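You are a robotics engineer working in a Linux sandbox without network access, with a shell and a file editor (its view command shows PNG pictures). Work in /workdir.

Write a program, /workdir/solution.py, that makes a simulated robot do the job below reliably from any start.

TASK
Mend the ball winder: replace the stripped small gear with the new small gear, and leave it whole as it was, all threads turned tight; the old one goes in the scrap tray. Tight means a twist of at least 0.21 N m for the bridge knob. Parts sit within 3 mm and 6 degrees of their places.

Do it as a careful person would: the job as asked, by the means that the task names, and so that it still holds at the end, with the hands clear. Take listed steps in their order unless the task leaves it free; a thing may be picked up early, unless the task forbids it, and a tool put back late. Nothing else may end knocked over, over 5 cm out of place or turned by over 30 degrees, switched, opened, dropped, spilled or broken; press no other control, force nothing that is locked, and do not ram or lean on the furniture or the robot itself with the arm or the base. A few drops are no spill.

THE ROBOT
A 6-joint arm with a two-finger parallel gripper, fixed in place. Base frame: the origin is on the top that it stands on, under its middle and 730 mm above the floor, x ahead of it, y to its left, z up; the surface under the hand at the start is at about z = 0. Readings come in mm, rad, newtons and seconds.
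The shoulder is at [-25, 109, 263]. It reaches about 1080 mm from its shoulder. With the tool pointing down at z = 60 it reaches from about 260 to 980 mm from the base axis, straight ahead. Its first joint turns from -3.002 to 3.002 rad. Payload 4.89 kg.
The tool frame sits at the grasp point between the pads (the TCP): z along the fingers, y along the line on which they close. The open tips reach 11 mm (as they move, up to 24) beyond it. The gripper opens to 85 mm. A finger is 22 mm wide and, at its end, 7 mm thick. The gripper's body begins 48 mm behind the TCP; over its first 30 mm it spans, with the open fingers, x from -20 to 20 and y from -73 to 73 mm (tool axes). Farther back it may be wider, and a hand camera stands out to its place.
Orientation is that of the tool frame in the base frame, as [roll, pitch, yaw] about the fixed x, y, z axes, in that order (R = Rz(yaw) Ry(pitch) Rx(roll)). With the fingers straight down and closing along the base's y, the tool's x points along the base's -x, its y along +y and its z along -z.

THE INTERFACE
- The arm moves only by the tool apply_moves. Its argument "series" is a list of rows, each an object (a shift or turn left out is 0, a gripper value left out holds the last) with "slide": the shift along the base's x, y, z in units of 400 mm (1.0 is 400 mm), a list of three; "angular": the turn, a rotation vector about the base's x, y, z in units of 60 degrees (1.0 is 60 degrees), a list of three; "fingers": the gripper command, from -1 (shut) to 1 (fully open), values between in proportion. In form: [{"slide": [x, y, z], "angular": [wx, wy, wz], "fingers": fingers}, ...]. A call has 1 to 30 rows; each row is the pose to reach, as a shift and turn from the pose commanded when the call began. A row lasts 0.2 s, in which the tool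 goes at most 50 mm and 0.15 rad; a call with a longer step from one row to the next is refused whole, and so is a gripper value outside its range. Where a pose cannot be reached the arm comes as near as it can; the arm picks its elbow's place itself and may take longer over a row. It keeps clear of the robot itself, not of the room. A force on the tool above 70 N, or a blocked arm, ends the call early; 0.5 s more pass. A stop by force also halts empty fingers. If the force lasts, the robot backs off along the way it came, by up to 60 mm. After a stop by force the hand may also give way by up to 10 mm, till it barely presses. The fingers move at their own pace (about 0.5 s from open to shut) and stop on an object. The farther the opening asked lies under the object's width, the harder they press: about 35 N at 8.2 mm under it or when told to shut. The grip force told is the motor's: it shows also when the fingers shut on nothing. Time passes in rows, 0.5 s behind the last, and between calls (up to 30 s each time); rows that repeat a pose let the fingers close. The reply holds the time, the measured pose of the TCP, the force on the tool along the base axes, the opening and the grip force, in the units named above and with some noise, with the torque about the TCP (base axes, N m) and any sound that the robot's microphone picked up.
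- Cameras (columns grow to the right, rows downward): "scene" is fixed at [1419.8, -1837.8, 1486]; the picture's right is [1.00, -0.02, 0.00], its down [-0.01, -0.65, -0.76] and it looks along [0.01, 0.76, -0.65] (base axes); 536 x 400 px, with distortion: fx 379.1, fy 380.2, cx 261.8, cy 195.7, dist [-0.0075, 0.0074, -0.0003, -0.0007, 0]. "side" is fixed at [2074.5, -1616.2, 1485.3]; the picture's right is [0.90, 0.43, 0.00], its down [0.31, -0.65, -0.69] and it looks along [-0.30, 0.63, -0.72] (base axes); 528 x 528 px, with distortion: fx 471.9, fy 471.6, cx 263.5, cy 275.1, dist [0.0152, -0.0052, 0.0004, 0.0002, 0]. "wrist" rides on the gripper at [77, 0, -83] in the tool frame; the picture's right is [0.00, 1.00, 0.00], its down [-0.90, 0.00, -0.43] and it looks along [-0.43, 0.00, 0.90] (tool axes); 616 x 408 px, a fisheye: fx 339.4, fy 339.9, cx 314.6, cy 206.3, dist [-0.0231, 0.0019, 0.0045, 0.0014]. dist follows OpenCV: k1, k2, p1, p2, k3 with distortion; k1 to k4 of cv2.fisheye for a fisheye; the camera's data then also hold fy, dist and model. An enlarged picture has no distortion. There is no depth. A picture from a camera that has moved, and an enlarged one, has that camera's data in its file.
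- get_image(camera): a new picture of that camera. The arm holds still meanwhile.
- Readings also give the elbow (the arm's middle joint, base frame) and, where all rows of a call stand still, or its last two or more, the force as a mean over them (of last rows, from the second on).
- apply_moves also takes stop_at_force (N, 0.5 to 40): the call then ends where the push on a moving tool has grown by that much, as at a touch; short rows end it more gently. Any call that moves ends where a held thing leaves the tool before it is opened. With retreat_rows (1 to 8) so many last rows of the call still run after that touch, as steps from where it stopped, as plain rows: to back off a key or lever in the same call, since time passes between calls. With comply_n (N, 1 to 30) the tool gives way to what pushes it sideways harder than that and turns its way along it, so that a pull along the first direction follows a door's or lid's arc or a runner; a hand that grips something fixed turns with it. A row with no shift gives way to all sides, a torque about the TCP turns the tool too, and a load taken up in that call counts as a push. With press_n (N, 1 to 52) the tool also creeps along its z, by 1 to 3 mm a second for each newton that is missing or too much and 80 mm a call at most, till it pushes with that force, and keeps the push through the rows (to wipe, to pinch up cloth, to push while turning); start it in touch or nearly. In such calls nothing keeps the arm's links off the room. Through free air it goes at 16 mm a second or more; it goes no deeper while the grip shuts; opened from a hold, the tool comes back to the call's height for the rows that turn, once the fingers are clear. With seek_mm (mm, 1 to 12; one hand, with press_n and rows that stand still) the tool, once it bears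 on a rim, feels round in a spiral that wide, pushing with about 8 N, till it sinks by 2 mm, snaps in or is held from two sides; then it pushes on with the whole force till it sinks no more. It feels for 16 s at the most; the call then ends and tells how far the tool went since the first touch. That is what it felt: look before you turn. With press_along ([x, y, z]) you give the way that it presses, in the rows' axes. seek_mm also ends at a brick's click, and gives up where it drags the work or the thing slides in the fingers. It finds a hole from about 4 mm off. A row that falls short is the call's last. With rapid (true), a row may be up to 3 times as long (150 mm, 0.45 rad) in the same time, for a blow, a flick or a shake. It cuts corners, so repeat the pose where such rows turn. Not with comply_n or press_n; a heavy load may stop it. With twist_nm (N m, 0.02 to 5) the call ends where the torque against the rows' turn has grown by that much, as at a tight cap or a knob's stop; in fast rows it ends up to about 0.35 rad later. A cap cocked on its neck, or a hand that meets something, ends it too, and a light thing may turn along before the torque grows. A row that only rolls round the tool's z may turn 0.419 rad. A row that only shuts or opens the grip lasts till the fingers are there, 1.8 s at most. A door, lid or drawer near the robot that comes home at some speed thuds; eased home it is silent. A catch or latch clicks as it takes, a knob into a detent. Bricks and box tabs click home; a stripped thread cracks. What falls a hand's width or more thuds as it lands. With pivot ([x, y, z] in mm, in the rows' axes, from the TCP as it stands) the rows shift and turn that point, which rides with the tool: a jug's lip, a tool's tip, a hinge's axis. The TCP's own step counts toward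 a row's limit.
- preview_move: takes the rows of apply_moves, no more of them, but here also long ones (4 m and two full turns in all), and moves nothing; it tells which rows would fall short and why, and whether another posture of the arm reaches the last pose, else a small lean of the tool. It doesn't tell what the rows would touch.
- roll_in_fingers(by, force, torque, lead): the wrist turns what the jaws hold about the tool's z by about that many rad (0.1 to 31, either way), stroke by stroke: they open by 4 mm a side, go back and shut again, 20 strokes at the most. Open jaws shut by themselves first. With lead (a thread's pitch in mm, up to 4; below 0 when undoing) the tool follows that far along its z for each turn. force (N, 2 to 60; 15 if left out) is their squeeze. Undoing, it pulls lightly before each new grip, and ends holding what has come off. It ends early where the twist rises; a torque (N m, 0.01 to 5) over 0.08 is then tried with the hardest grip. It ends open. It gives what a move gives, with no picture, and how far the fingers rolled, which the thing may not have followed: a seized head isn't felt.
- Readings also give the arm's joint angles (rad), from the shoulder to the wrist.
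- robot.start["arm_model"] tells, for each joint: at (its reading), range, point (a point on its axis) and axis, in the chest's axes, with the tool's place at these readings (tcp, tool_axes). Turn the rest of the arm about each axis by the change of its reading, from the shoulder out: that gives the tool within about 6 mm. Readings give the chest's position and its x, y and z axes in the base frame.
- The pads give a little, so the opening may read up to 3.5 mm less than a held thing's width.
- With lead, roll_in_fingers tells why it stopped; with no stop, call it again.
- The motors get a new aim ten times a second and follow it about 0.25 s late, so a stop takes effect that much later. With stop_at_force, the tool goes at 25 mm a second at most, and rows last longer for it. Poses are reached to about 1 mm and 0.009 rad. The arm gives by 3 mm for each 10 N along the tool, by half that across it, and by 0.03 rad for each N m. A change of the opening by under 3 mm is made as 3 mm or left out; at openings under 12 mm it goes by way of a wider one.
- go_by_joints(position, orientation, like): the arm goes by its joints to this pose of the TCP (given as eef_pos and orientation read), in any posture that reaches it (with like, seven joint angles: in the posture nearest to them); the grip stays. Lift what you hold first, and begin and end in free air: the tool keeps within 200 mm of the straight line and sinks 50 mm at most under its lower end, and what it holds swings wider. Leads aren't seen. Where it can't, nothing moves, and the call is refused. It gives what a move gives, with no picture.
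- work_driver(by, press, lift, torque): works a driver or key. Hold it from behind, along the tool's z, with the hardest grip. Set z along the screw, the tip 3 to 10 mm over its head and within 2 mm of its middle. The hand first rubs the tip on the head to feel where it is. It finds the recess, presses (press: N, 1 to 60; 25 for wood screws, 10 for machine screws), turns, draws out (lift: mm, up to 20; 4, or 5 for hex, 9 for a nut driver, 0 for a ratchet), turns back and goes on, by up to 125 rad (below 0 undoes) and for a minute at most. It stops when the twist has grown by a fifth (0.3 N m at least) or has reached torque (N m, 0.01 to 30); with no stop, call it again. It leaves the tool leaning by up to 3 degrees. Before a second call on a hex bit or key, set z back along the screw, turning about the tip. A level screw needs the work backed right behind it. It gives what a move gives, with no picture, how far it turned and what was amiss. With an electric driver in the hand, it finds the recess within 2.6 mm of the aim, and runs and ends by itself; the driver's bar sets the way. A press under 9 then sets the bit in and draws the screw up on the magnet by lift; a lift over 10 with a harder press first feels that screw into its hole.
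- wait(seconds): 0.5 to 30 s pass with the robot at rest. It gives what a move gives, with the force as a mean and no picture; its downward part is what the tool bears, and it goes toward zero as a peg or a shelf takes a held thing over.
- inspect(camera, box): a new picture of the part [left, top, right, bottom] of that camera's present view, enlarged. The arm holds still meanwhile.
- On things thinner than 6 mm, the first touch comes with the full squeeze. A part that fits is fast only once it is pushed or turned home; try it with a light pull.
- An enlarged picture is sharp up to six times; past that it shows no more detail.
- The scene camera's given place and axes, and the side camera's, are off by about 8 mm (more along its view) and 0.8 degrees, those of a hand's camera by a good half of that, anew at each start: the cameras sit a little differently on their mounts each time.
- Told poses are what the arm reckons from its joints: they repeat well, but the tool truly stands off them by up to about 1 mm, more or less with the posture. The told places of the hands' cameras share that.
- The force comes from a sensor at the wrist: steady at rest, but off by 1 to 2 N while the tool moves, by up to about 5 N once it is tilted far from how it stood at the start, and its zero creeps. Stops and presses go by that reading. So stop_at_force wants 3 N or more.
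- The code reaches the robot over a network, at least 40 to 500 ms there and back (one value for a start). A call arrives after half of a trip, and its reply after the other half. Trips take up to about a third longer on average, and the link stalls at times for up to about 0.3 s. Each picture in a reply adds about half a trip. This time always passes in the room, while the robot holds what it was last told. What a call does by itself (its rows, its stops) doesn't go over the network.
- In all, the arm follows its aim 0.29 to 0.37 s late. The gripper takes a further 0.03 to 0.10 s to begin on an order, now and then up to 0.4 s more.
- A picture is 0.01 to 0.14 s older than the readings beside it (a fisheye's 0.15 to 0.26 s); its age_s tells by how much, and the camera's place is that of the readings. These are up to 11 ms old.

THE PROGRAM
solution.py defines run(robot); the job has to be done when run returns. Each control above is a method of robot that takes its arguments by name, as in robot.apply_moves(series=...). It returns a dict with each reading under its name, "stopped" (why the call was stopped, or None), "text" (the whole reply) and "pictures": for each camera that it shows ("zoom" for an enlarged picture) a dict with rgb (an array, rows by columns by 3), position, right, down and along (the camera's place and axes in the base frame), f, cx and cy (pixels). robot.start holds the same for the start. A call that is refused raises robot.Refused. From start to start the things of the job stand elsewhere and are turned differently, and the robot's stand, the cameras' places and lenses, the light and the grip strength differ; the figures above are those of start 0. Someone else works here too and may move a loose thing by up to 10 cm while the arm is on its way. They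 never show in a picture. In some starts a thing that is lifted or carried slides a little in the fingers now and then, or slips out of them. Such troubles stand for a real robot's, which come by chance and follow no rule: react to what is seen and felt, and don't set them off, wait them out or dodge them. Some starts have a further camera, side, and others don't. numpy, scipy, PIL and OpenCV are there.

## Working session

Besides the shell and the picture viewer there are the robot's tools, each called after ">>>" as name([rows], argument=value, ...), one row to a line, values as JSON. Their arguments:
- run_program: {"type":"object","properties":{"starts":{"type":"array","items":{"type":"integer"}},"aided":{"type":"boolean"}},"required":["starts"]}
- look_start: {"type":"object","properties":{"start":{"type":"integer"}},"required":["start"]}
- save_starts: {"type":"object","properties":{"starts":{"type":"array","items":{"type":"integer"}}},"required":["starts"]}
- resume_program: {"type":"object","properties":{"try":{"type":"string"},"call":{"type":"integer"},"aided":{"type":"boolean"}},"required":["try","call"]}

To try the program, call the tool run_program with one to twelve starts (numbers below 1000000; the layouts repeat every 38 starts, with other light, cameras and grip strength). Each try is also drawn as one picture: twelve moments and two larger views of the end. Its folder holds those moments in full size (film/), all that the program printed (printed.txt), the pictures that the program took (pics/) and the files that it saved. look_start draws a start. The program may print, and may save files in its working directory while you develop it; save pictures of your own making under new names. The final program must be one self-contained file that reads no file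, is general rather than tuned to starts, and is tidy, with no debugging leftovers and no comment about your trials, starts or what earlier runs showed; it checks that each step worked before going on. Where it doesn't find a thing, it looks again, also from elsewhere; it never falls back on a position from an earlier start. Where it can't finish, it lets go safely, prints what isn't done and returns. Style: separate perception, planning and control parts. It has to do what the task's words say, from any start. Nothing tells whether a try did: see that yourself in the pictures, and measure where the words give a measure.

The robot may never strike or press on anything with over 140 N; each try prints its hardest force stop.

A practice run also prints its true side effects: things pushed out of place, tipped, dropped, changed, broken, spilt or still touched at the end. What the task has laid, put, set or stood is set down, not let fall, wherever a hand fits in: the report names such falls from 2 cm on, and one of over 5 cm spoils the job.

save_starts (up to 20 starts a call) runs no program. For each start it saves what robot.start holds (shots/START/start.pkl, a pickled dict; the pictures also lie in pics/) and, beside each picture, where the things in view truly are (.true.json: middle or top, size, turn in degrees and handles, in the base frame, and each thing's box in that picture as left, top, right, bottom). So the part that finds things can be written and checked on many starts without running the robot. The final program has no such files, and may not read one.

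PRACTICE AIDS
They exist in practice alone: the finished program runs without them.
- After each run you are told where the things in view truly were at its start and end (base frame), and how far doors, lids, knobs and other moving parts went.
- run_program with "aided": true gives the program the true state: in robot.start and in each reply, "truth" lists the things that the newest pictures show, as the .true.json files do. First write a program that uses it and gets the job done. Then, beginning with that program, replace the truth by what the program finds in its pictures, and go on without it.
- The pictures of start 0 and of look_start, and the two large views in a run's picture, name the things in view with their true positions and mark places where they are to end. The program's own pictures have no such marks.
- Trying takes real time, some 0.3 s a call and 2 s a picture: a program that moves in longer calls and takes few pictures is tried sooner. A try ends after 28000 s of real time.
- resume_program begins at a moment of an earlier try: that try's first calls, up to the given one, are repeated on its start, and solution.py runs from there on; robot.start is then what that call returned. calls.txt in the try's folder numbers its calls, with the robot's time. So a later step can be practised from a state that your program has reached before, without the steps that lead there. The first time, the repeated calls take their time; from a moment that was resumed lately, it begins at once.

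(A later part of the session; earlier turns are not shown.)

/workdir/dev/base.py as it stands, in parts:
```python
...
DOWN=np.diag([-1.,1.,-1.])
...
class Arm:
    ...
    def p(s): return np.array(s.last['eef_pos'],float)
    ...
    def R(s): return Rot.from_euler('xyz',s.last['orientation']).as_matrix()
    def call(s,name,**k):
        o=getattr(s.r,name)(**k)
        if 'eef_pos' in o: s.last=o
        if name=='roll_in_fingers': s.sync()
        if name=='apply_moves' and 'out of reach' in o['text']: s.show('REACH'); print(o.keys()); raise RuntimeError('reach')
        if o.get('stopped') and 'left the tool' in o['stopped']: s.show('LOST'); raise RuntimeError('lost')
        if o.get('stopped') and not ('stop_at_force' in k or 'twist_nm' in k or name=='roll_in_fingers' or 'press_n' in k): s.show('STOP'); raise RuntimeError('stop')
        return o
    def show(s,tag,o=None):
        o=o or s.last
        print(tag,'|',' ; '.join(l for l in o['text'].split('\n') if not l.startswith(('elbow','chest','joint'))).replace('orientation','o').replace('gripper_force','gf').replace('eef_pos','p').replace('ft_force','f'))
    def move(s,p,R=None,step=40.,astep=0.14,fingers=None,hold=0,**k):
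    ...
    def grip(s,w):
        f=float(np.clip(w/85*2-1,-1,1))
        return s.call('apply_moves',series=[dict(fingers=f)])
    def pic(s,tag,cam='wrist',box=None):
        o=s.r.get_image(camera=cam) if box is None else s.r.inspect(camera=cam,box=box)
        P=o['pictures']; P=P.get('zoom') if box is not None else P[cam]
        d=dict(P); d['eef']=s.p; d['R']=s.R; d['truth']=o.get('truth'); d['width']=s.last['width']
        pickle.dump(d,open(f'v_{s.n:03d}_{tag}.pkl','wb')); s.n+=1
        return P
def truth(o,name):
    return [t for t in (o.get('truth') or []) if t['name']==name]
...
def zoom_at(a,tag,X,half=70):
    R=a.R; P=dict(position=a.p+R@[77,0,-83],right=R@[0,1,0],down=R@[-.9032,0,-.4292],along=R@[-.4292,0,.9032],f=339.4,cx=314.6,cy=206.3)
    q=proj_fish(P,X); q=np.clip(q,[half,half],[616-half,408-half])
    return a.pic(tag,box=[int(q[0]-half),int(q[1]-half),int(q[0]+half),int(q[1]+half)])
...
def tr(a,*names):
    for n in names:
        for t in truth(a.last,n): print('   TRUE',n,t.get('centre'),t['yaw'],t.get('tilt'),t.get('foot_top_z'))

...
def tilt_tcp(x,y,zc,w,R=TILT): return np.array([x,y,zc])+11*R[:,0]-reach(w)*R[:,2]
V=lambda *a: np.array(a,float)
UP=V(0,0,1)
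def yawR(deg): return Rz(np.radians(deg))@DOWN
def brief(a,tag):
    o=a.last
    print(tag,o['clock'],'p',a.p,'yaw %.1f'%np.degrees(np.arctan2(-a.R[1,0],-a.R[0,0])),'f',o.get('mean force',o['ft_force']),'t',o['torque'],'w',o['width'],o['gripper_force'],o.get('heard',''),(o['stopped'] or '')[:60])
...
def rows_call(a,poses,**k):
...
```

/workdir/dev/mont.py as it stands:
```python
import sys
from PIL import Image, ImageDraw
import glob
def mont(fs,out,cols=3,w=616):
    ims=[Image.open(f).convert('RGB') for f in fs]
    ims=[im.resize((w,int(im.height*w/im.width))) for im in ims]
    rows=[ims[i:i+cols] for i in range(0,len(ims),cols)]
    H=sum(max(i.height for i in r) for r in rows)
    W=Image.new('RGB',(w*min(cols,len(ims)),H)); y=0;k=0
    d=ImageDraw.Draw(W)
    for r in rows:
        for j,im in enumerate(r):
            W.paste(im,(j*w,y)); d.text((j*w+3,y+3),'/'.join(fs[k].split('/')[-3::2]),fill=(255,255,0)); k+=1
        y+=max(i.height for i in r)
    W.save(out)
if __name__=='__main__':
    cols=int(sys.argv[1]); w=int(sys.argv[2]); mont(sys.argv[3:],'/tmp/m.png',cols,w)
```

>>> resume_program(try="016_start8", call=279, aided=true)

```text
start 8: the program ran to its end; ended at 768 s after 17 calls; force stops 0; side effects: none; picture: runs/017_start8/film.png
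truly, at the start (base frame, mm): wooden gear middle [265.0, 525.0, 58.0], turned 90.0 degrees; new small gear middle [424.0, 334.0, 27.0], turned 14.0 degrees; gear bridge middle [265.0, 486.0, 61.0], turned 90.0 degrees; platter middle [265.0, 430.0, 75.0], turned 90.0 degrees; winding cone middle [265.0, 430.0, 122.0], turned 90.0 degrees; bridge knob middle [265.0, 362.0, 75.0], turned 90.0 degrees; bridge knob middle [265.0, 610.0, 75.0], turned 90.0 degrees; winder crank middle [288.0, 525.0, 95.0], turned 90.0 degrees; end cap middle [265.0, 430.0, 174.0], turned 90.0 degrees; stripped small gear middle [265.0, 430.0, 52.0], turned 90.0 degrees; winder scrap top [370.0, 770.0, 13.0], turned 90.0 degrees; ball winder leaflet middle [7.0, 480.0, 213.0], turned 90.0 degrees; ball winder base middle [265.0, 475.0, 93.0], turned 90.0 degrees; ball winder kit board middle [310.0, 480.0, 5.0], turned 90.0 degrees
truly, at the end (base frame, mm): wooden gear middle [264.0, 525.0, 58.0], turned 90.0 degrees; new small gear middle [265.0, 430.0, 52.0], turned 14.0 degrees; gear bridge middle [265.0, 485.0, 61.0], turned 90.0 degrees; platter middle [340.0, 130.0, 14.0], turned 90.0 degrees; winding cone middle [200.0, 730.0, 51.0], turned 90.0 degrees; bridge knob middle [264.0, 610.0, 75.0], turned 49.0 degrees; winder crank middle [414.0, 560.0, 33.0], turned 90.0 degrees; stripped small gear middle [370.0, 770.0, 31.0], turned 45.0 degrees; winder scrap top [370.0, 770.0, 13.0], turned 90.0 degrees; ball winder base middle [265.0, 475.0, 93.0], turned 90.0 degrees; ball winder kit board middle [310.0, 480.0, 5.0], turned 90.0 degrees; scrap tray middle [370.0, 770.0, 23.0], turned 90.0 degrees; ball winder leaflet middle [7.0, 480.0, 213.0], turned 90.0 degrees; small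 carding machine kit board middle [60.0, 480.0, -205.0], turned 90.0 degrees
start 693.8 p [264.5 609.5  96.4] yaw 85.0 f [0.1, 1.3, -0.3] t [-0.13, -0.05, -0.11] w 27.9 43.2  stopped in row 17: the torque grew by the amount asked; the 
wait | clock: 695.7 ; p: [264.5, 609.5, 96.4] ; o: [3.14, 0.004, -1.654] ; f: [0.1, 0.5, 0.1] ; mean force: [0.09, 0.77, -0.03] ; torque: [-0.11, -0.01, -0.04] ; width: 27.9 ; gf: 42.8
wait | clock: 697.5 ; p: [264.5, 609.5, 96.4] ; o: [3.14, 0.004, -1.654] ; f: [0.3, 1.1, -0.2] ; mean force: [0.05, 0.78, -0.06] ; torque: [-0.1, -0.01, -0.04] ; width: 27.9 ; gf: 42.7
open 700.6 p [264.5 609.5  96.4] yaw 85.2 f [0.02, 0.8, -0.23] t [-0.16, -0.02, -0.02] w 37.6 0.1  
open 702.4 p [264.5 609.5  96.4] yaw 85.2 f [0.01, 0.77, -0.21] t [-0.08, -0.04, -0.01] w 37.6 0.1  
open 704.2 p [264.5 609.5  96.4] yaw 85.2 f [0.01, 0.78, -0.24] t [-0.13, -0.03, -0.01] w 37.6 0.0  
roll | clock: 717.8 ; p: [264.3, 609.5, 96.4] ; o: [3.141, 0.004, -1.89] ; f: [-0.4, 0.4, 0.0] ; mean force: [-0.16, 0.7, 0.07] ; torque: [-0.07, -0.08, -0.01] ; width: 41.6 ; gf: 0.0 ; fingers rolled: 0.14 ; strokes: 2 ; stopped: the twist at the wrist rose to the torque asked for
   TRUE bridge knob [264.0, 610.0, 75.0] 71.0 0 [66.0, 84.0]
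roll | clock: 733.1 ; p: [263.5, 609.7, 96.4] ; o: [-3.141, 0.005, -2.298] ; f: [-0.3, 1.0, 0.2] ; mean force: [0.01, 0.89, 0.09] ; torque: [-0.14, -0.08, -0.02] ; width: 42.0 ; gf: 0.1 ; fingers rolled: 0.349 ; strokes: 2 ; stopped: the twist at the wrist rose to the torque asked for
   TRUE bridge knob [264.0, 610.0, 75.0] 70.0 0 [66.0, 84.0]
roll | clock: 746.6 ; p: [263.5, 609.8, 96.4] ; o: [-3.142, 0.006, -2.443] ; f: [0.6, 0.9, 0.3] ; mean force: [0.32, 0.94, -0.01] ; torque: [-0.14, 0.08, -0.02] ; width: 38.9 ; gf: 0.1 ; fingers rolled: 0.0 ; strokes: 2 ; stopped: the twist at the wrist rose to the torque asked for
   TRUE bridge knob [264.0, 610.0, 75.0] 61.0 0 [66.0, 84.0]
roll | clock: 760.3 ; p: [263.5, 609.8, 96.4] ; o: [3.142, 0.003, -2.656] ; f: [0.0, 0.9, 0.1] ; mean force: [0.01, 0.83, 0.48] ; torque: [-0.14, -0.01, 0.0] ; width: 38.9 ; gf: 0.0 ; fingers rolled: 0.122 ; strokes: 2 ; stopped: the twist at the wrist rose to the torque asked for
   TRUE bridge knob [264.0, 610.0, 75.0] 50.0 0 [66.0, 84.0]
roll | clock: 767.9 ; p: [263.1, 609.9, 96.2] ; o: [3.14, 0.005, 2.627] ; f: [-0.2, 0.6, 0.3] ; mean force: [-0.05, 0.71, 0.06] ; torque: [-0.09, -0.04, -0.03] ; width: 39.3 ; gf: 0.0 ; fingers rolled: 0.995 ; strokes: 1
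   TRUE bridge knob [264.0, 610.0, 75.0] 49.0 0 [66.0, 84.0]
```

```bash
cd /workdir && tail -3 runs/017_start8/calls.txt
cat > dev/e1.py <<'EOF'
def yaw(a): return np.degrees(np.arctan2(-a.R[1,0],-a.R[0,0]))
def press(a,x,y,z0,z1,tag,lim=35):
    f0=np.array(a.last.get('mean force',a.last['ft_force']))
    z=z0
    while z>z1:
        z-=1.0
        a.move([x,y,z],hold=2); brief(a,f'{tag} cz={z:.1f}')
        if a.last['mean force'][2]-f0[2]>lim: break
def run(robot):
    a=Arm(robot); brief(a,'start')
    a.move([265,610,200],yawR(yaw(a)),step=30)
    # crank
    a.move([391,560,200],DOWN,fingers=40,hold=1); zoom_at(a,'crank',[391,560,20],80); tr(a,'winder crank')
    a.move([391,560,34.6],step=25,hold=1); a.grip(0); brief(a,'g'); a.move([391,560,130],step=20,hold=1); zoom_at(a,'crank',[391,560,115],90); tr(a,'winder crank')
    a.move([265,525,130],step=20,hold=1); zoom_at(a,'crank',[265,525,105],90); tr(a,'winder crank')
    a.move([265,525,112],hold=2); brief(a,'above')
    press(a,265,525,112,84,'crank')
    a.move(a.p,hold=2); a.pic('crank'); tr(a,'winder crank')
    a.move(a.p+1.0*UP,hold=2); brief(a,'pull'); a.move(a.p,hold=2)
    a.grip(40); a.move([265,525,220],step=25,hold=1); a.pic('crank'); tr(a,'winder crank')
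    # knob A
    a.move([380,230,220],yawR(90),fingers=40); a.move([380,230,39.5],step=25,hold=1); a.grip(0); a.move([380,230,130],step=20)
    a.move([265,362,130],step=25,hold=1); a.move([265,362,130],yawR(155),hold=1)
    a.move([265,362,112],hold=1); a.move([265,362,95],step=1.5,stop_at_force=5); brief(a,'stud'); tr(a,'bridge knob')
    a.move(a.cp-UP,hold=2); brief(a,'push')
    a.move(a.cp,yawR(25),astep=0.149,hold=2); brief(a,'first')
    a.move(a.p+3*UP,hold=2); brief(a,'pull'); a.move(a.cp-4*UP,hold=2); brief(a,'push')
    z=a.p[2]
    for i in range(22):
        P=V(265,362,z); sweep=np.radians(130); n=6; dz=1.25*130/360
        L=[(P,0,None),(P,0,38)]+[(P,sweep*i/n,None) for i in range(1,n+1)]+[(P,sweep,None),(P,sweep,0)]
        rows_call(a,L)
        a.move(P-UP*(dz+.5),yawR(25),astep=0.4,twist_nm=0.15,hold=2); z-=dz; brief(a,f's{i} z={z:.1f}')
        if a.last['stopped']: break
    a.pic('k'); tr(a,'bridge knob')
    for i in range(2):
        a.grip(38); a.move([265,362,96],yawR(125),astep=0.4,hold=1)
        o=a.call('roll_in_fingers',by=1.2,force=60,torque=0.38,lead=1.25); a.show('roll'); a.pic('k'); tr(a,'bridge knob')
    a.move([265,362,230],step=25)
    # platter
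    q=tilt_tcp(339,130,10.5,58); g=tilt_tcp(264,430,71.5,58)
    a.move(q+V(40,0,190),TILT,fingers=75); a.move(q+V(40,0,50),hold=1); zoom_at(a,'platter',[340,130,15],90); tr(a,'platter')
    a.move(q,step=15,hold=1); a.grip(0); brief(a,'platter'); a.move(q+180*UP,step=20); a.move(g+120*UP,step=25,hold=1); zoom_at(a,'platter',[270,430,195],130); tr(a,'platter')
    a.move(g+90*UP,step=3,stop_at_force=14); brief(a,'in')
    a.move(g+12*UP,step=10); a.move(g-5*UP,step=2,stop_at_force=8); brief(a,'seat'); a.grip(75); a.move(g+V(50,0,40),step=15,hold=1); zoom_at(a,'platter',[265,430,80],90); tr(a,'platter')
    a.move(g+V(80,0,160)); a.move([200,730,240],DOWN,fingers=55); a.move([200,730,150],hold=1); zoom_at(a,'cone',[200,730,80],90); tr(a,'winding cone')
    a.move([200,730,84],step=20,hold=1); a.grip(0); brief(a,'cone'); a.move([200,730,270],step=20); a.move([265,430,270],step=20,hold=1); zoom_at(a,'cone',[265,430,240],120); tr(a,'winding cone')
    a.move([265,430,235],step=3,stop_at_force=14); brief(a,'in'); a.move([265,430,165],step=10); a.move([265,430,148],step=2,stop_at_force=8); brief(a,'seat'); a.grip(55); a.move([265,430,250],step=20,hold=1); zoom_at(a,'cone',[265,430,165],90); tr(a,'winding cone')
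    a.move([410,640,250],fingers=40); a.move([410,640,100],hold=1); zoom_at(a,'cap',[410,640,20],70); tr(a,'end cap')
    a.move([410,640,35],step=20,hold=1); a.grip(0); brief(a,'cap'); a.move([410,640,220],step=20); a.move([265,430,220],step=20,hold=1); zoom_at(a,'cap',[265,430,195],90); tr(a,'end cap')
    a.move([265,430,205],hold=2); brief(a,'above')
    press(a,265,430,205,180,'cap')
    a.move(a.p,hold=2); a.pic('cap'); tr(a,'end cap')
    a.move(a.p+1.0*UP,hold=2); brief(a,'pull'); a.move(a.p,hold=2)
    a.grip(40); a.move([265,430,300],step=25,hold=1); a.pic('cap'); tr(a,'end cap')
EOF
cat dev/base.py dev/e1.py > solution.py
```

```text
294 760.5 s get_image
295 767.9 s roll_in_fingers
296 768.1 s get_image
```

>>> resume_program(try="017_start8", call=288, aided=true)

```text
start 8: the program crashed; ended at 811 s after 57 calls; force stops 1, the hardest at 70 N; side effects: winder base is still touched; picture: runs/018_start8/film.png
truly, at the start (base frame, mm): wooden gear middle [265.0, 525.0, 58.0], turned 90.0 degrees; new small gear middle [424.0, 334.0, 27.0], turned 14.0 degrees; gear bridge middle [265.0, 486.0, 61.0], turned 90.0 degrees; platter middle [265.0, 430.0, 75.0], turned 90.0 degrees; winding cone middle [265.0, 430.0, 122.0], turned 90.0 degrees; bridge knob middle [265.0, 362.0, 75.0], turned 90.0 degrees; bridge knob middle [265.0, 610.0, 75.0], turned 90.0 degrees; winder crank middle [288.0, 525.0, 95.0], turned 90.0 degrees; end cap middle [265.0, 430.0, 174.0], turned 90.0 degrees; stripped small gear middle [265.0, 430.0, 52.0], turned 90.0 degrees; winder scrap top [370.0, 770.0, 13.0], turned 90.0 degrees; ball winder leaflet middle [7.0, 480.0, 213.0], turned 90.0 degrees; ball winder base middle [265.0, 475.0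, 93.0], turned 90.0 degrees; ball winder kit board middle [310.0, 480.0, 5.0], turned 90.0 degrees
truly, at the end (base frame, mm): wooden gear middle [264.0, 525.0, 58.0], turned 90.0 degrees; new small gear middle [265.0, 430.0, 52.0], turned 14.0 degrees; gear bridge middle [265.0, 485.0, 61.0], turned 90.0 degrees; platter middle [340.0, 130.0, 14.0], turned 90.0 degrees; winding cone middle [200.0, 730.0, 51.0], turned 90.0 degrees; bridge knob middle [384.0, 303.0, 18.0], turned 159.0 degrees; bridge knob middle [265.0, 610.0, 75.0], turned 71.0 degrees; winder crank middle [287.0, 525.0, 95.0], turned 90.0 degrees; stripped small gear middle [370.0, 770.0, 31.0], turned 45.0 degrees; winder scrap top [370.0, 770.0, 13.0], turned 90.0 degrees; ball winder base middle [265.0, 475.0, 93.0], turned 90.0 degrees; ball winder kit board middle [310.0, 480.0, 5.0], turned 90.0 degrees; ball winder leaflet middle [7.0, 480.0, 213.0], turned 90.0 degrees; small carding machine kit board middle [60.0, 480.0, -205.0], turned 90.0 degrees; scrap tray middle [370.0, 770.0, 23.0], turned 90.0 degrees
 -0.1 f [-3.26, -4.42, 20.83] t [-0.22, 0.0, -0.02] w 22.1 42.7  
crank cz=86.0 771.7 p [265.3 525.   95.7] yaw -0.1 f [-0.81, -4.72, 22.83] t [-0.21, 0.02, -0.02] w 22.1 42.5  
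crank cz=85.0 773.2 p [265.3 525.   95.7] yaw -0.1 f [-1.17, -5.42, 25.34] t [-0.16, 0.01, -0.01] w 22.1 43.3  
crank cz=84.0 774.6 p [265.3 525.1  95.7] yaw -0.1 f [-1.59, -6.06, 27.81] t [-0.24, 0.04, -0.01] w 22.1 42.9  
   TRUE winder crank [287.0, 525.0, 95.0] 90.0 0 [70.0, 119.0]
pull 777.9 p [265.4 525.   96.1] yaw -0.1 f [0.23, 0.35, -1.42] t [-0.1, -0.07, -0.02] w 22.1 42.4  
   TRUE winder crank [287.0, 525.0, 95.0] 90.0 0 [70.0, 119.0]
stud 801.7 p [264.7 362.2 101.5] yaw 154.7 f [0.2, 0.7, 0.5] t [-0.1, -0.03, -0.02] w 0.0 32.7  stopped in row 10: the force on the tool changed by as much 
   TRUE bridge knob [384.0, 303.0, 18.0] 159.0 0 [9.0, 27.0]
   TRUE bridge knob [265.0, 610.0, 75.0] 71.0 0 [66.0, 84.0]
push 803.2 p [264.7 362.2 101.5] yaw 154.7 f [-0.41, 0.06, 3.2] t [-0.07, -0.04, -0.02] w 0.0 33.2  
first 807.7 p [264.7 361.9 101.5] yaw 24.8 f [-0.35, 0.08, 4.19] t [-0.11, 0.0, -0.03] w 0.0 32.9  
pull 809.2 p [264.8 362.  104.6] yaw 25.0 f [-0.1, 0.46, 0.3] t [-0.08, -0.04, -0.03] w 0.0 34.7  
STOP | clock: 810.4 ; p: [264.5, 361.8, 101.6] ; o: [-3.14, 0.0, -2.705] ; f: [-0.4, 0.4, 0.4] ; mean force: [-1.75, -0.84, 8.92] ; torque: [-0.09, -0.04, -0.01] ; width: 0.0 ; gf: 34.6 ; stops so far: 1, the hardest at 70 N ; stopped in row 3: the force on the tool passed its limit at 70 N (the readings are from after the stop); the commanded pose is now the measured one
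Traceback (most recent call last):
  File "solution.py", line 154, in run
    a.move(a.p+3*UP,hold=2); brief(a,'pull'); a.move(a.cp-4*UP,hold=2); brief(a,'push')
                                              ~~~~~~^^^^^^^^^^^^^^^^^^
  File "solution.py", line 37, in move
    o=s.call('apply_moves',series=rows,**k)
  File "solution.py", line 21, in call
    if o.get('stopped') and not ('stop_at_force' in k or 'twist_nm' in k or name=='roll_in_fingers' or 'press_n' in k): s.show('STOP'); raise RuntimeError('stop')
                                                                                                                                        ^^^^^^^^^^^^^^^^^^^^^^^^^^
RuntimeError: stop
```

```bash
cd /workdir && head -42 runs/018_start8/printed.txt | cut -c1-170; cat runs/018_start8/calls.txt | tail -22 | tr '\n' ';'; python3 dev/mont.py 3 480 runs/018_start8/pics/*.png
```

```text
start 718.1 p [264.2 609.6  96.3] yaw 71.7 f [-0.3, 0.5, -0.1] t [-0.09, -0.05, -0.02] w 41.6 0.1  
   TRUE winder crank [414.0, 560.0, 33.0] 90.0 3 [7.0, 59.0]
g 726.8 p [390.8 560.   35.1] yaw -0.1 f [-0.1, 0.78, 0.55] t [-0.15, -0.03, 0.0] w 22.1 42.2  
   TRUE winder crank [414.0, 560.0, 128.0] 90.0 2 [102.0, 154.0]
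   TRUE winder crank [288.0, 525.0, 128.0] 90.0 2 [102.0, 154.0]
above 733.6 p [265.2 524.8 111.7] yaw -0.1 f [-0.07, 0.64, -0.06] t [-0.09, -0.04, -0.01] w 22.1 42.3  
crank cz=111.0 735.1 p [265.4 525.1 110.7] yaw -0.1 f [0.01, 0.63, 0.34] t [-0.13, -0.05, -0.01] w 22.1 42.8  
crank cz=110.0 736.5 p [265.4 525.1 110.7] yaw -0.1 f [0.08, 0.63, 0.43] t [-0.13, 0.0, -0.01] w 22.1 43.0  
crank cz=109.0 738.0 p [265.2 524.9 109.4] yaw -0.1 f [0.07, 0.65, 0.52] t [-0.09, 0.03, 0.0] w 22.1 42.9  
crank cz=108.0 739.6 p [265.1 524.9 108.3] yaw -0.1 f [0.43, 0.56, 0.23] t [-0.11, 0.1, 0.0] w 22.1 42.9  
crank cz=107.0 741.0 p [265.2 525.  107.2] yaw -0.1 f [0.33, 0.17, 0.04] t [-0.02, 0.09, 0.0] w 22.1 42.4  
crank cz=106.0 742.5 p [265.2 524.9 106.2] yaw -0.1 f [0.34, 0.27, -0.43] t [-0.05, 0.09, -0.01] w 22.1 43.2  
crank cz=105.0 744.0 p [265.  524.9 105. ] yaw -0.1 f [0.04, 0.57, -0.16] t [-0.08, 0.01, 0.0] w 22.1 42.4  
crank cz=104.0 745.4 p [265.  524.9 104. ] yaw -0.1 f [0.6, -0.04, 0.28] t [-0.05, -0.01, 0.0] w 22.1 42.4  
crank cz=103.0 746.9 p [265.3 525.  102.8] yaw -0.1 f [0.32, 0.37, 0.24] t [-0.04, 0.05, -0.01] w 22.1 43.0  
crank cz=102.0 748.4 p [265.4 524.9 101.5] yaw -0.1 f [0.02, 0.65, 0.01] t [-0.12, -0.01, -0.01] w 22.1 42.7  
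crank cz=101.0 749.8 p [265.4 524.9 101.6] yaw -0.1 f [-0.05, 0.61, 0.01] t [-0.11, 0.0, -0.01] w 22.1 42.9  
crank cz=100.0 751.3 p [265.3 524.8 100.5] yaw -0.1 f [0.08, 0.58, 0.27] t [-0.1, 0.01, -0.02] w 22.1 42.6  
crank cz=99.0 752.7 p [265.3 524.7  99.4] yaw -0.1 f [0.37, 0.61, 0.06] t [-0.18, 0.04, -0.01] w 22.1 42.8  
crank cz=98.0 754.2 p [265.3 524.8  98.2] yaw -0.1 f [0.34, 0.75, 0.03] t [-0.09, 0.02, -0.02] w 22.1 42.8  
crank cz=97.0 755.7 p [265.1 524.7  97.4] yaw -0.1 f [0.33, 0.58, 0.86] t [-0.1, 0.02, 0.0] w 22.1 42.5  
crank cz=96.0 757.1 p [265.2 524.8  97.2] yaw -0.1 f [0.2, 0.61, 3.06] t [-0.13, 0.01, 0.0] w 22.1 42.9  
crank cz=95.0 758.6 p [265.3 524.9  97. ] yaw -0.1 f [-0.06, 0.08, 5.6] t [-0.11, 0.03, 0.0] w 22.1 42.7  
crank cz=94.0 760.0 p [265.3 525.   96.9] yaw -0.1 f [-0.71, -0.91, 8.29] t [-0.13, 0.02, 0.01] w 22.1 42.5  
crank cz=93.0 761.5 p [265.5 524.9  96.8] yaw -0.1 f [-1.17, -1.64, 10.7] t [-0.19, 0.11, 0.01] w 22.1 42.5  
crank cz=92.0 762.9 p [265.5 524.9  96.8] yaw -0.1 f [-1.13, -1.62, 10.86] t [-0.16, 0.04, 0.01] w 22.1 42.4  
crank cz=91.0 764.4 p [265.4 524.9  96.7] yaw -0.1 f [1.0, -1.78, 12.9] t [-0.12, -0.03, 0.0] w 22.1 42.7  
crank cz=90.0 765.9 p [265.3 524.9  95.8] yaw -0.1 f [-2.0, -3.42, 13.74] t [-0.18, -0.07, -0.01] w 22.1 42.5 snap 
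crank cz=89.0 767.3 p [265.2 524.9  95.8] yaw -0.1 f [0.21, -2.71, 15.36] t [-0.15, -0.03, -0.01] w 22.1 42.5  
crank cz=88.0 768.8 p [265.3 524.9  95.8] yaw -0.1 f [-2.89, -3.7, 18.37] t [-0.18, -0.02, -0.02] w 22.1 42.7  
crank cz=87.0 770.2 p [265.3 525.   95.7] yaw -0.1 f [-3.26, -4.42, 20.83] t [-0.22, 0.0, -0.02] w 22.1 42.7  
crank cz=86.0 771.7 p [265.3 525.   95.7] yaw -0.1 f [-0.81, -4.72, 22.83] t [-0.21, 0.02, -0.02] w 22.1 42.5  
crank cz=85.0 773.2 p [265.3 525.   95.7] yaw -0.1 f [-1.17, -5.42, 25.34] t [-0.16, 0.01, -0.01] w 22.1 43.3  
crank cz=84.0 774.6 p [265.3 525.1  95.7] yaw -0.1 f [-1.59, -6.06, 27.81] t [-0.24, 0.04, -0.01] w 22.1 42.9  
   TRUE winder crank [287.0, 525.0, 95.0] 90.0 0 [70.0, 119.0]
pull 777.9 p [265.4 525.   96.1] yaw -0.1 f [0.23, 0.35, -1.42] t [-0.1, -0.07, -0.02] w 22.1 42.4  
   TRUE winder crank [287.0, 525.0, 95.0] 90.0 0 [70.0, 119.0]
stud 801.7 p [264.7 362.2 101.5] yaw 154.7 f [0.2, 0.7, 0.5] t [-0.1, -0.03, -0.02] w 0.0 32.7  stopped in row 10: the force on the tool changed by as much 
   TRUE bridge knob [384.0, 303.0, 18.0] 159.0 0 [9.0, 27.0]
   TRUE bridge knob [265.0, 610.0, 75.0] 71.0 0 [66.0, 84.0]
push 803.2 p [264.7 362.2 101.5] yaw 154.7 f [-0.41, 0.06, 3.2] t [-0.07, -0.04, -0.02] w 0.0 33.2  
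first 807.7 p [264.7 361.9 101.5] yaw 24.8 f [-0.35, 0.08, 4.19] t [-0.11, 0.0, -0.03] w 0.0 32.9  
324 771.7 s apply_moves;325 773.2 s apply_moves;326 774.6 s apply_moves;327 776.1 s apply_moves;328 776.4 s get_image;329 777.9 s apply_moves;330 779.4 s apply_moves;331 780.7 s apply_moves;332 782.7 s apply_moves;333 783.0 s get_image;334 786.4 s apply_moves;335 789.0 s apply_moves;336 790.3 s apply_moves;337 792.2 s apply_moves;338 794.9 s apply_moves;339 797.8 s apply_moves;340 799.0 s apply_moves;341 801.7 s apply_moves;342 803.2 s apply_moves;343 807.7 s apply_moves;344 809.2 s apply_moves;345 810.4 s apply_moves;
```

View /tmp/m.png

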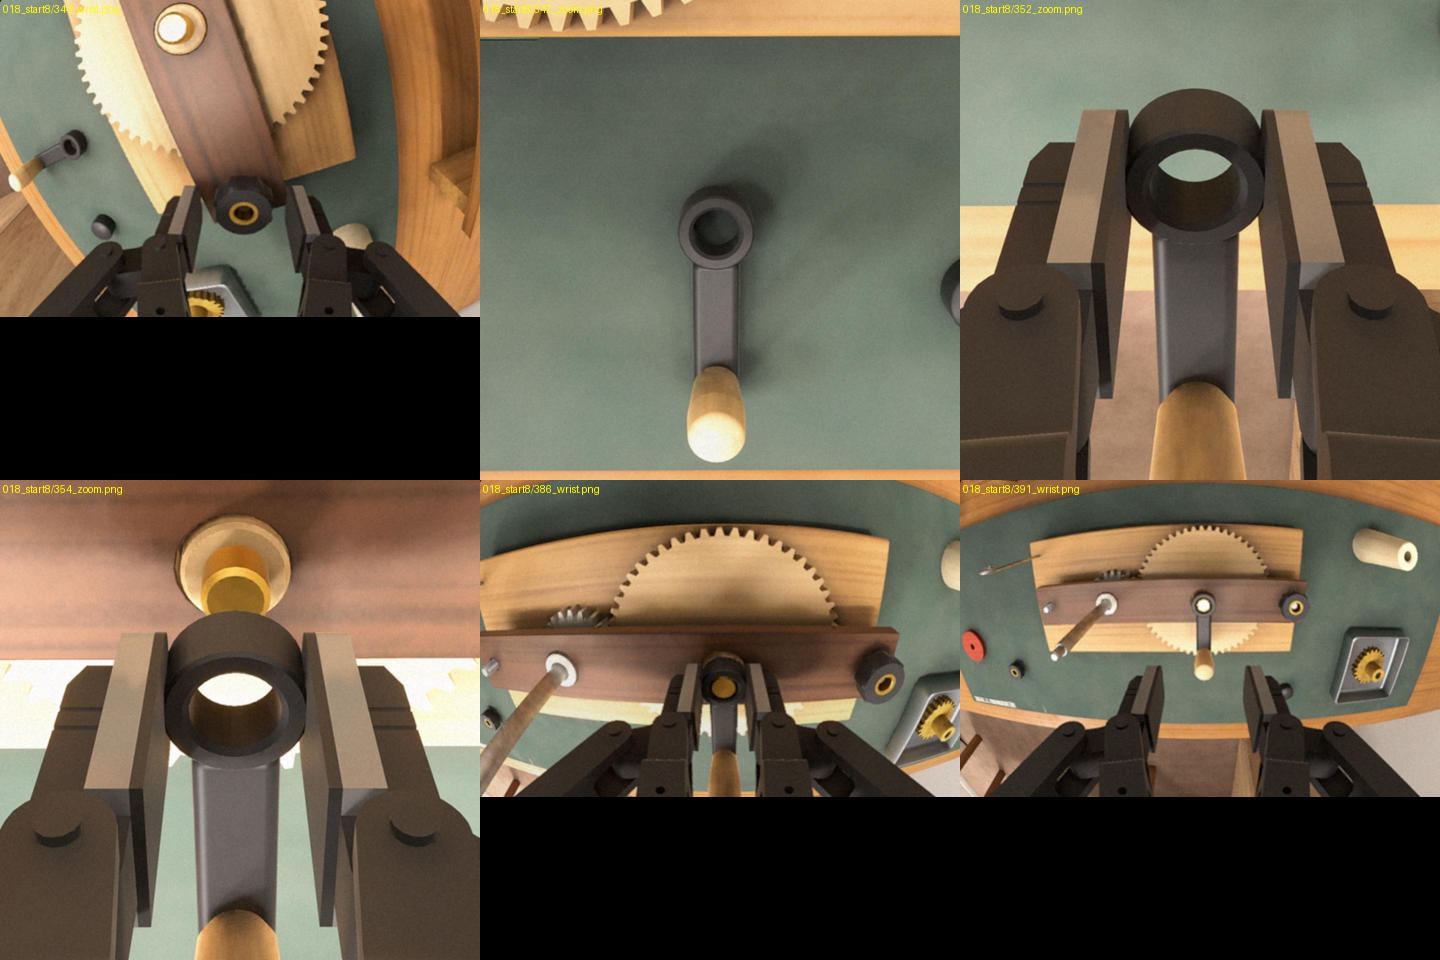

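```bash
cd /workdir && python3 - <<'EOF'
s=open('dev/e1.py').read()
i=s.index("    a.move([265,610,200]"); j=s.index("    # knob A")
s=s[:i]+s[j:]
s=s.replace("a.move([380,230,220],yawR(90),fingers=40); a.move([380,230,39.5],step=25,hold=1); a.grip(0); a.move([380,230,130],step=20)",
 "a.move([384,303,220],yawR(0),fingers=40,hold=1); a.pic('k'); k=[t for t in truth(a.last,'bridge knob') if t['centre'][2]<30][0]['centre']; print(k)\n    a.move([k[0],k[1],39.5],step=25,hold=1); a.grip(0); brief(a,'k'); a.move([k[0],k[1],130],step=20); a.move([340,362,130],yawR(90))")
open('dev/e1.py','w').write(s)
EOF
cat dev/base.py dev/e1.py > solution.py
```

```text
(no output)
```

>>> resume_program(try="018_start8", call=333, aided=true)

```text
start 8: the program crashed; ended at 790 s after 4 calls; force stops 1, the hardest at 70 N; side effects: winder knob0 is still touched; picture: runs/019_start8/film.png
truly, at the start (base frame, mm): wooden gear middle [265.0, 525.0, 58.0], turned 90.0 degrees; new small gear middle [424.0, 334.0, 27.0], turned 14.0 degrees; gear bridge middle [265.0, 486.0, 61.0], turned 90.0 degrees; platter middle [265.0, 430.0, 75.0], turned 90.0 degrees; winding cone middle [265.0, 430.0, 122.0], turned 90.0 degrees; bridge knob middle [265.0, 362.0, 75.0], turned 90.0 degrees; bridge knob middle [265.0, 610.0, 75.0], turned 90.0 degrees; winder crank middle [288.0, 525.0, 95.0], turned 90.0 degrees; end cap middle [265.0, 430.0, 174.0], turned 90.0 degrees; stripped small gear middle [265.0, 430.0, 52.0], turned 90.0 degrees; winder scrap top [370.0, 770.0, 13.0], turned 90.0 degrees; ball winder leaflet middle [7.0, 480.0, 213.0], turned 90.0 degrees; ball winder base middle [265.0, 475.0, 93.0], turned 90.0 degrees; ball winder kit board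 middle [310.0, 480.0, 5.0], turned 90.0 degrees
truly, at the end (base frame, mm): wooden gear middle [264.0, 525.0, 58.0], turned 90.0 degrees; new small gear middle [265.0, 430.0, 52.0], turned 14.0 degrees; gear bridge middle [265.0, 485.0, 61.0], turned 90.0 degrees; platter middle [340.0, 130.0, 14.0], turned 90.0 degrees; winding cone middle [200.0, 730.0, 51.0], turned 90.0 degrees; bridge knob middle [375.0, 239.0, 18.0], turned 162.0 degrees; winder crank middle [287.0, 525.0, 95.0], turned 90.0 degrees; stripped small gear middle [370.0, 770.0, 31.0], turned 45.0 degrees; winder scrap top [370.0, 770.0, 13.0], turned 90.0 degrees; ball winder kit board middle [310.0, 480.0, 5.0], turned 90.0 degrees; ball winder base middle [265.0, 475.0, 93.0], turned 90.0 degrees
start 783.0 p [265.  524.7 220.1] yaw -0.1 f [0.5, 0.4, 0.0] t [-0.05, 0.06, -0.03] w 39.7 0.0  
[380.0, 230.0, 18.0]
STOP | clock: 789.7 ; p: [380.8, 230.9, 49.5] ; o: [3.117, -0.005, -3.14] ; f: [-3.5, -0.8, 20.3] ; mean force: [-6.18, 6.05, 34.83] ; torque: [0.64, 0.0, 0.05] ; width: 27.5 ; gf: 0.9 ; stops so far: 1, the hardest at 70 N ; stopped in row 1: the force on the tool passed its limit at 70 N (the readings are from after the stop); the commanded pose is now the measured one
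Traceback (most recent call last):
  File "solution.py", line 140, in run
    a.move([k[0],k[1],39.5],step=25,hold=1); a.grip(0); brief(a,'k'); a.move([k[0],k[1],130],step=20); a.move([340,362,130],yawR(90))
                                             ~~~~~~^^^
  File "solution.py", line 46, in grip
    return s.call('apply_moves',series=[dict(fingers=f)])
           ~~~~~~^^^^^^^^^^^^^^^^^^^^^^^^^^^^^^^^^^^^^^^^
  File "solution.py", line 21, in call
    if o.get('stopped') and not ('stop_at_force' in k or 'twist_nm' in k or name=='roll_in_fingers' or 'press_n' in k): s.show('STOP'); raise RuntimeError('stop')
                                                                                                                                        ^^^^^^^^^^^^^^^^^^^^^^^^^^
RuntimeError: stop
```

```bash
cd /workdir && python3 - <<'EOF'
s=open('dev/e1.py').read()
i=s.index("    a.move([384,303,220]"); j=s.index("    a.move([265,362,130],step=25,hold=1)")
s=s[:i]+"""    k=[380,230]
    for zz in (220,120,75,75):
        a.move([k[0],k[1],zz],yawR(0),fingers=50,hold=1); a.pic('k'); k=[t for t in truth(a.last,'bridge knob') if t['centre'][2]<30][0]['centre']; print(zz,k)
    a.move([k[0],k[1],39.5],step=5,stop_at_force=6); a.grip(0); brief(a,'k'); a.move([k[0],k[1],130],step=20); a.move([340,362,130],yawR(90))
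"""+s[j:]
open('dev/e1.py','w').write(s)
EOF
cat dev/base.py dev/e1.py > solution.py
```

```text
(no output)
```

>>> resume_program(try="018_start8", call=333, aided=true)

```text
start 8: the program ran to its end; ended at 1073 s after 132 calls; force stops 0; side effects: none; picture: runs/020_start8/film.png
truly, at the start (base frame, mm): wooden gear middle [265.0, 525.0, 58.0], turned 90.0 degrees; new small gear middle [424.0, 334.0, 27.0], turned 14.0 degrees; gear bridge middle [265.0, 486.0, 61.0], turned 90.0 degrees; platter middle [265.0, 430.0, 75.0], turned 90.0 degrees; winding cone middle [265.0, 430.0, 122.0], turned 90.0 degrees; bridge knob middle [265.0, 362.0, 75.0], turned 90.0 degrees; bridge knob middle [265.0, 610.0, 75.0], turned 90.0 degrees; winder crank middle [288.0, 525.0, 95.0], turned 90.0 degrees; end cap middle [265.0, 430.0, 174.0], turned 90.0 degrees; stripped small gear middle [265.0, 430.0, 52.0], turned 90.0 degrees; winder scrap top [370.0, 770.0, 13.0], turned 90.0 degrees; ball winder leaflet middle [7.0, 480.0, 213.0], turned 90.0 degrees; ball winder base middle [265.0, 475.0, 93.0], turned 90.0 degrees; ball winder kit board middle [310.0, 480.0, 5.0], turned 90.0 degrees
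truly, at the end (base frame, mm): wooden gear middle [265.0, 525.0, 58.0], turned 90.0 degrees; new small gear middle [264.0, 430.0, 52.0], turned 14.0 degrees; gear bridge middle [265.0, 485.0, 61.0], turned 90.0 degrees; platter middle [265.0, 430.0, 75.0], turned 90.0 degrees; winding cone middle [265.0, 430.0, 122.0], turned 90.0 degrees; bridge knob middle [264.0, 362.0, 75.0], turned -82.0 degrees; bridge knob middle [265.0, 610.0, 75.0], turned 71.0 degrees; winder crank middle [288.0, 525.0, 95.0], turned 90.0 degrees; end cap middle [264.0, 430.0, 174.0], turned 90.0 degrees; stripped small gear middle [370.0, 770.0, 31.0], turned 45.0 degrees; winder scrap top [371.0, 770.0, 13.0], turned 90.0 degrees; ball winder base middle [265.0, 475.0, 93.0], turned 90.0 degrees; ball winder leaflet middle [7.0, 480.0, 213.0], turned 90.0 degrees; ball winder kit board middle [311.0, 480.0, 5.0], turned 90.0 degrees
264.5 430.1 200.3] yaw -0.1 f [-1.33, 0.48, 2.08] t [-0.08, -0.01, -0.01] w 22.1 42.8  
cap cz=199.0 1036.0 p [264.2 429.9 200.1] yaw -0.1 f [-1.61, 0.36, 2.82] t [-0.09, 0.03, -0.01] w 22.1 43.5  
cap cz=198.0 1037.5 p [264.3 429.9 197.9] yaw 0.0 f [-4.24, 0.11, 2.35] t [-0.06, -0.01, -0.02] w 22.1 42.5  
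cap cz=197.0 1038.9 p [264.2 429.9 196.4] yaw 0.0 f [-3.9, 0.24, 1.99] t [-0.06, 0.0, 0.0] w 22.1 43.1  
cap cz=196.0 1040.5 p [264.2 429.9 195.9] yaw 0.0 f [-3.77, 0.33, 1.78] t [-0.04, 0.05, 0.0] w 22.1 43.5  
cap cz=195.0 1042.0 p [264.1 430.1 194.8] yaw 0.0 f [-4.02, 0.66, 2.12] t [-0.14, 0.0, -0.01] w 22.1 43.5  
cap cz=194.0 1043.5 p [264.1 430.1 194.4] yaw 0.0 f [-3.87, 0.66, 1.98] t [-0.11, 0.0, -0.01] w 22.1 43.1  
cap cz=193.0 1044.9 p [264.  430.  193.6] yaw 0.0 f [-3.98, 0.2, 3.31] t [-0.11, 0.02, -0.03] w 22.1 42.2  
cap cz=192.0 1046.4 p [264.  430.  193.6] yaw 0.0 f [-4.27, -0.12, 4.94] t [-0.09, 0.01, -0.02] w 22.1 42.2  
cap cz=191.0 1047.9 p [264.  430.1 193.5] yaw 0.0 f [-4.69, -0.61, 7.46] t [-0.1, 0.02, -0.02] w 22.1 42.9  
cap cz=190.0 1049.4 p [264.1 430.1 193.4] yaw 0.0 f [-5.15, -1.15, 10.0] t [-0.12, 0.06, -0.02] w 22.1 43.1  
cap cz=189.0 1050.8 p [263.8 429.9 192.3] yaw 0.0 f [-6.82, -2.07, 10.45] t [-0.04, 0.03, -0.02] w 22.1 42.4 snap 
cap cz=188.0 1052.4 p [263.8 429.9 192.3] yaw 0.0 f [-5.82, -2.15, 12.31] t [-0.09, 0.05, -0.01] w 22.1 42.4  
cap cz=187.0 1053.8 p [263.8 429.9 192.3] yaw 0.0 f [-6.16, -2.68, 14.9] t [-0.09, 0.01, -0.01] w 22.1 42.6  
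cap cz=186.0 1055.3 p [263.9 429.9 192.3] yaw 0.0 f [-6.63, -3.22, 17.43] t [-0.11, 0.02, -0.01] w 22.1 42.4  
cap cz=185.0 1056.8 p [263.9 429.9 192.3] yaw 0.0 f [-7.07, -3.75, 20.1] t [-0.16, 0.08, -0.02] w 22.1 42.9  
cap cz=184.0 1058.2 p [263.9 429.9 192.3] yaw 0.0 f [-7.59, -4.35, 22.64] t [-0.11, 0.08, -0.02] w 22.1 42.7  
cap cz=183.0 1059.7 p [264.  430.  192.2] yaw 0.0 f [-7.94, -4.82, 25.15] t [-0.15, 0.12, -0.02] w 22.1 42.9  
cap cz=182.0 1061.1 p [264. 430. 192.] yaw 0.0 f [-8.28, -5.35, 27.3] t [-0.18, 0.08, -0.01] w 22.1 42.8  
cap cz=181.0 1062.6 p [264.5 430.2 191. ] yaw 0.0 f [-7.48, -5.5, 27.59] t [-0.16, 0.05, 0.0] w 22.1 43.5  
cap cz=180.0 1064.0 p [264.6 430.2 190.4] yaw -0.1 f [-5.59, -5.68, 28.07] t [-0.25, 0.04, -0.01] w 22.1 42.7  
   TRUE end cap [264.0, 430.0, 174.0] 90.0 0 [166.0, 182.0]
pull 1067.3 p [264.6 430.2 190.4] yaw -0.1 f [0.01, 0.53, -1.87] t [0.0, -0.09, -0.02] w 22.1 43.1  
   TRUE end cap [264.0, 430.0, 174.0] 90.0 0 [166.0, 182.0]
```

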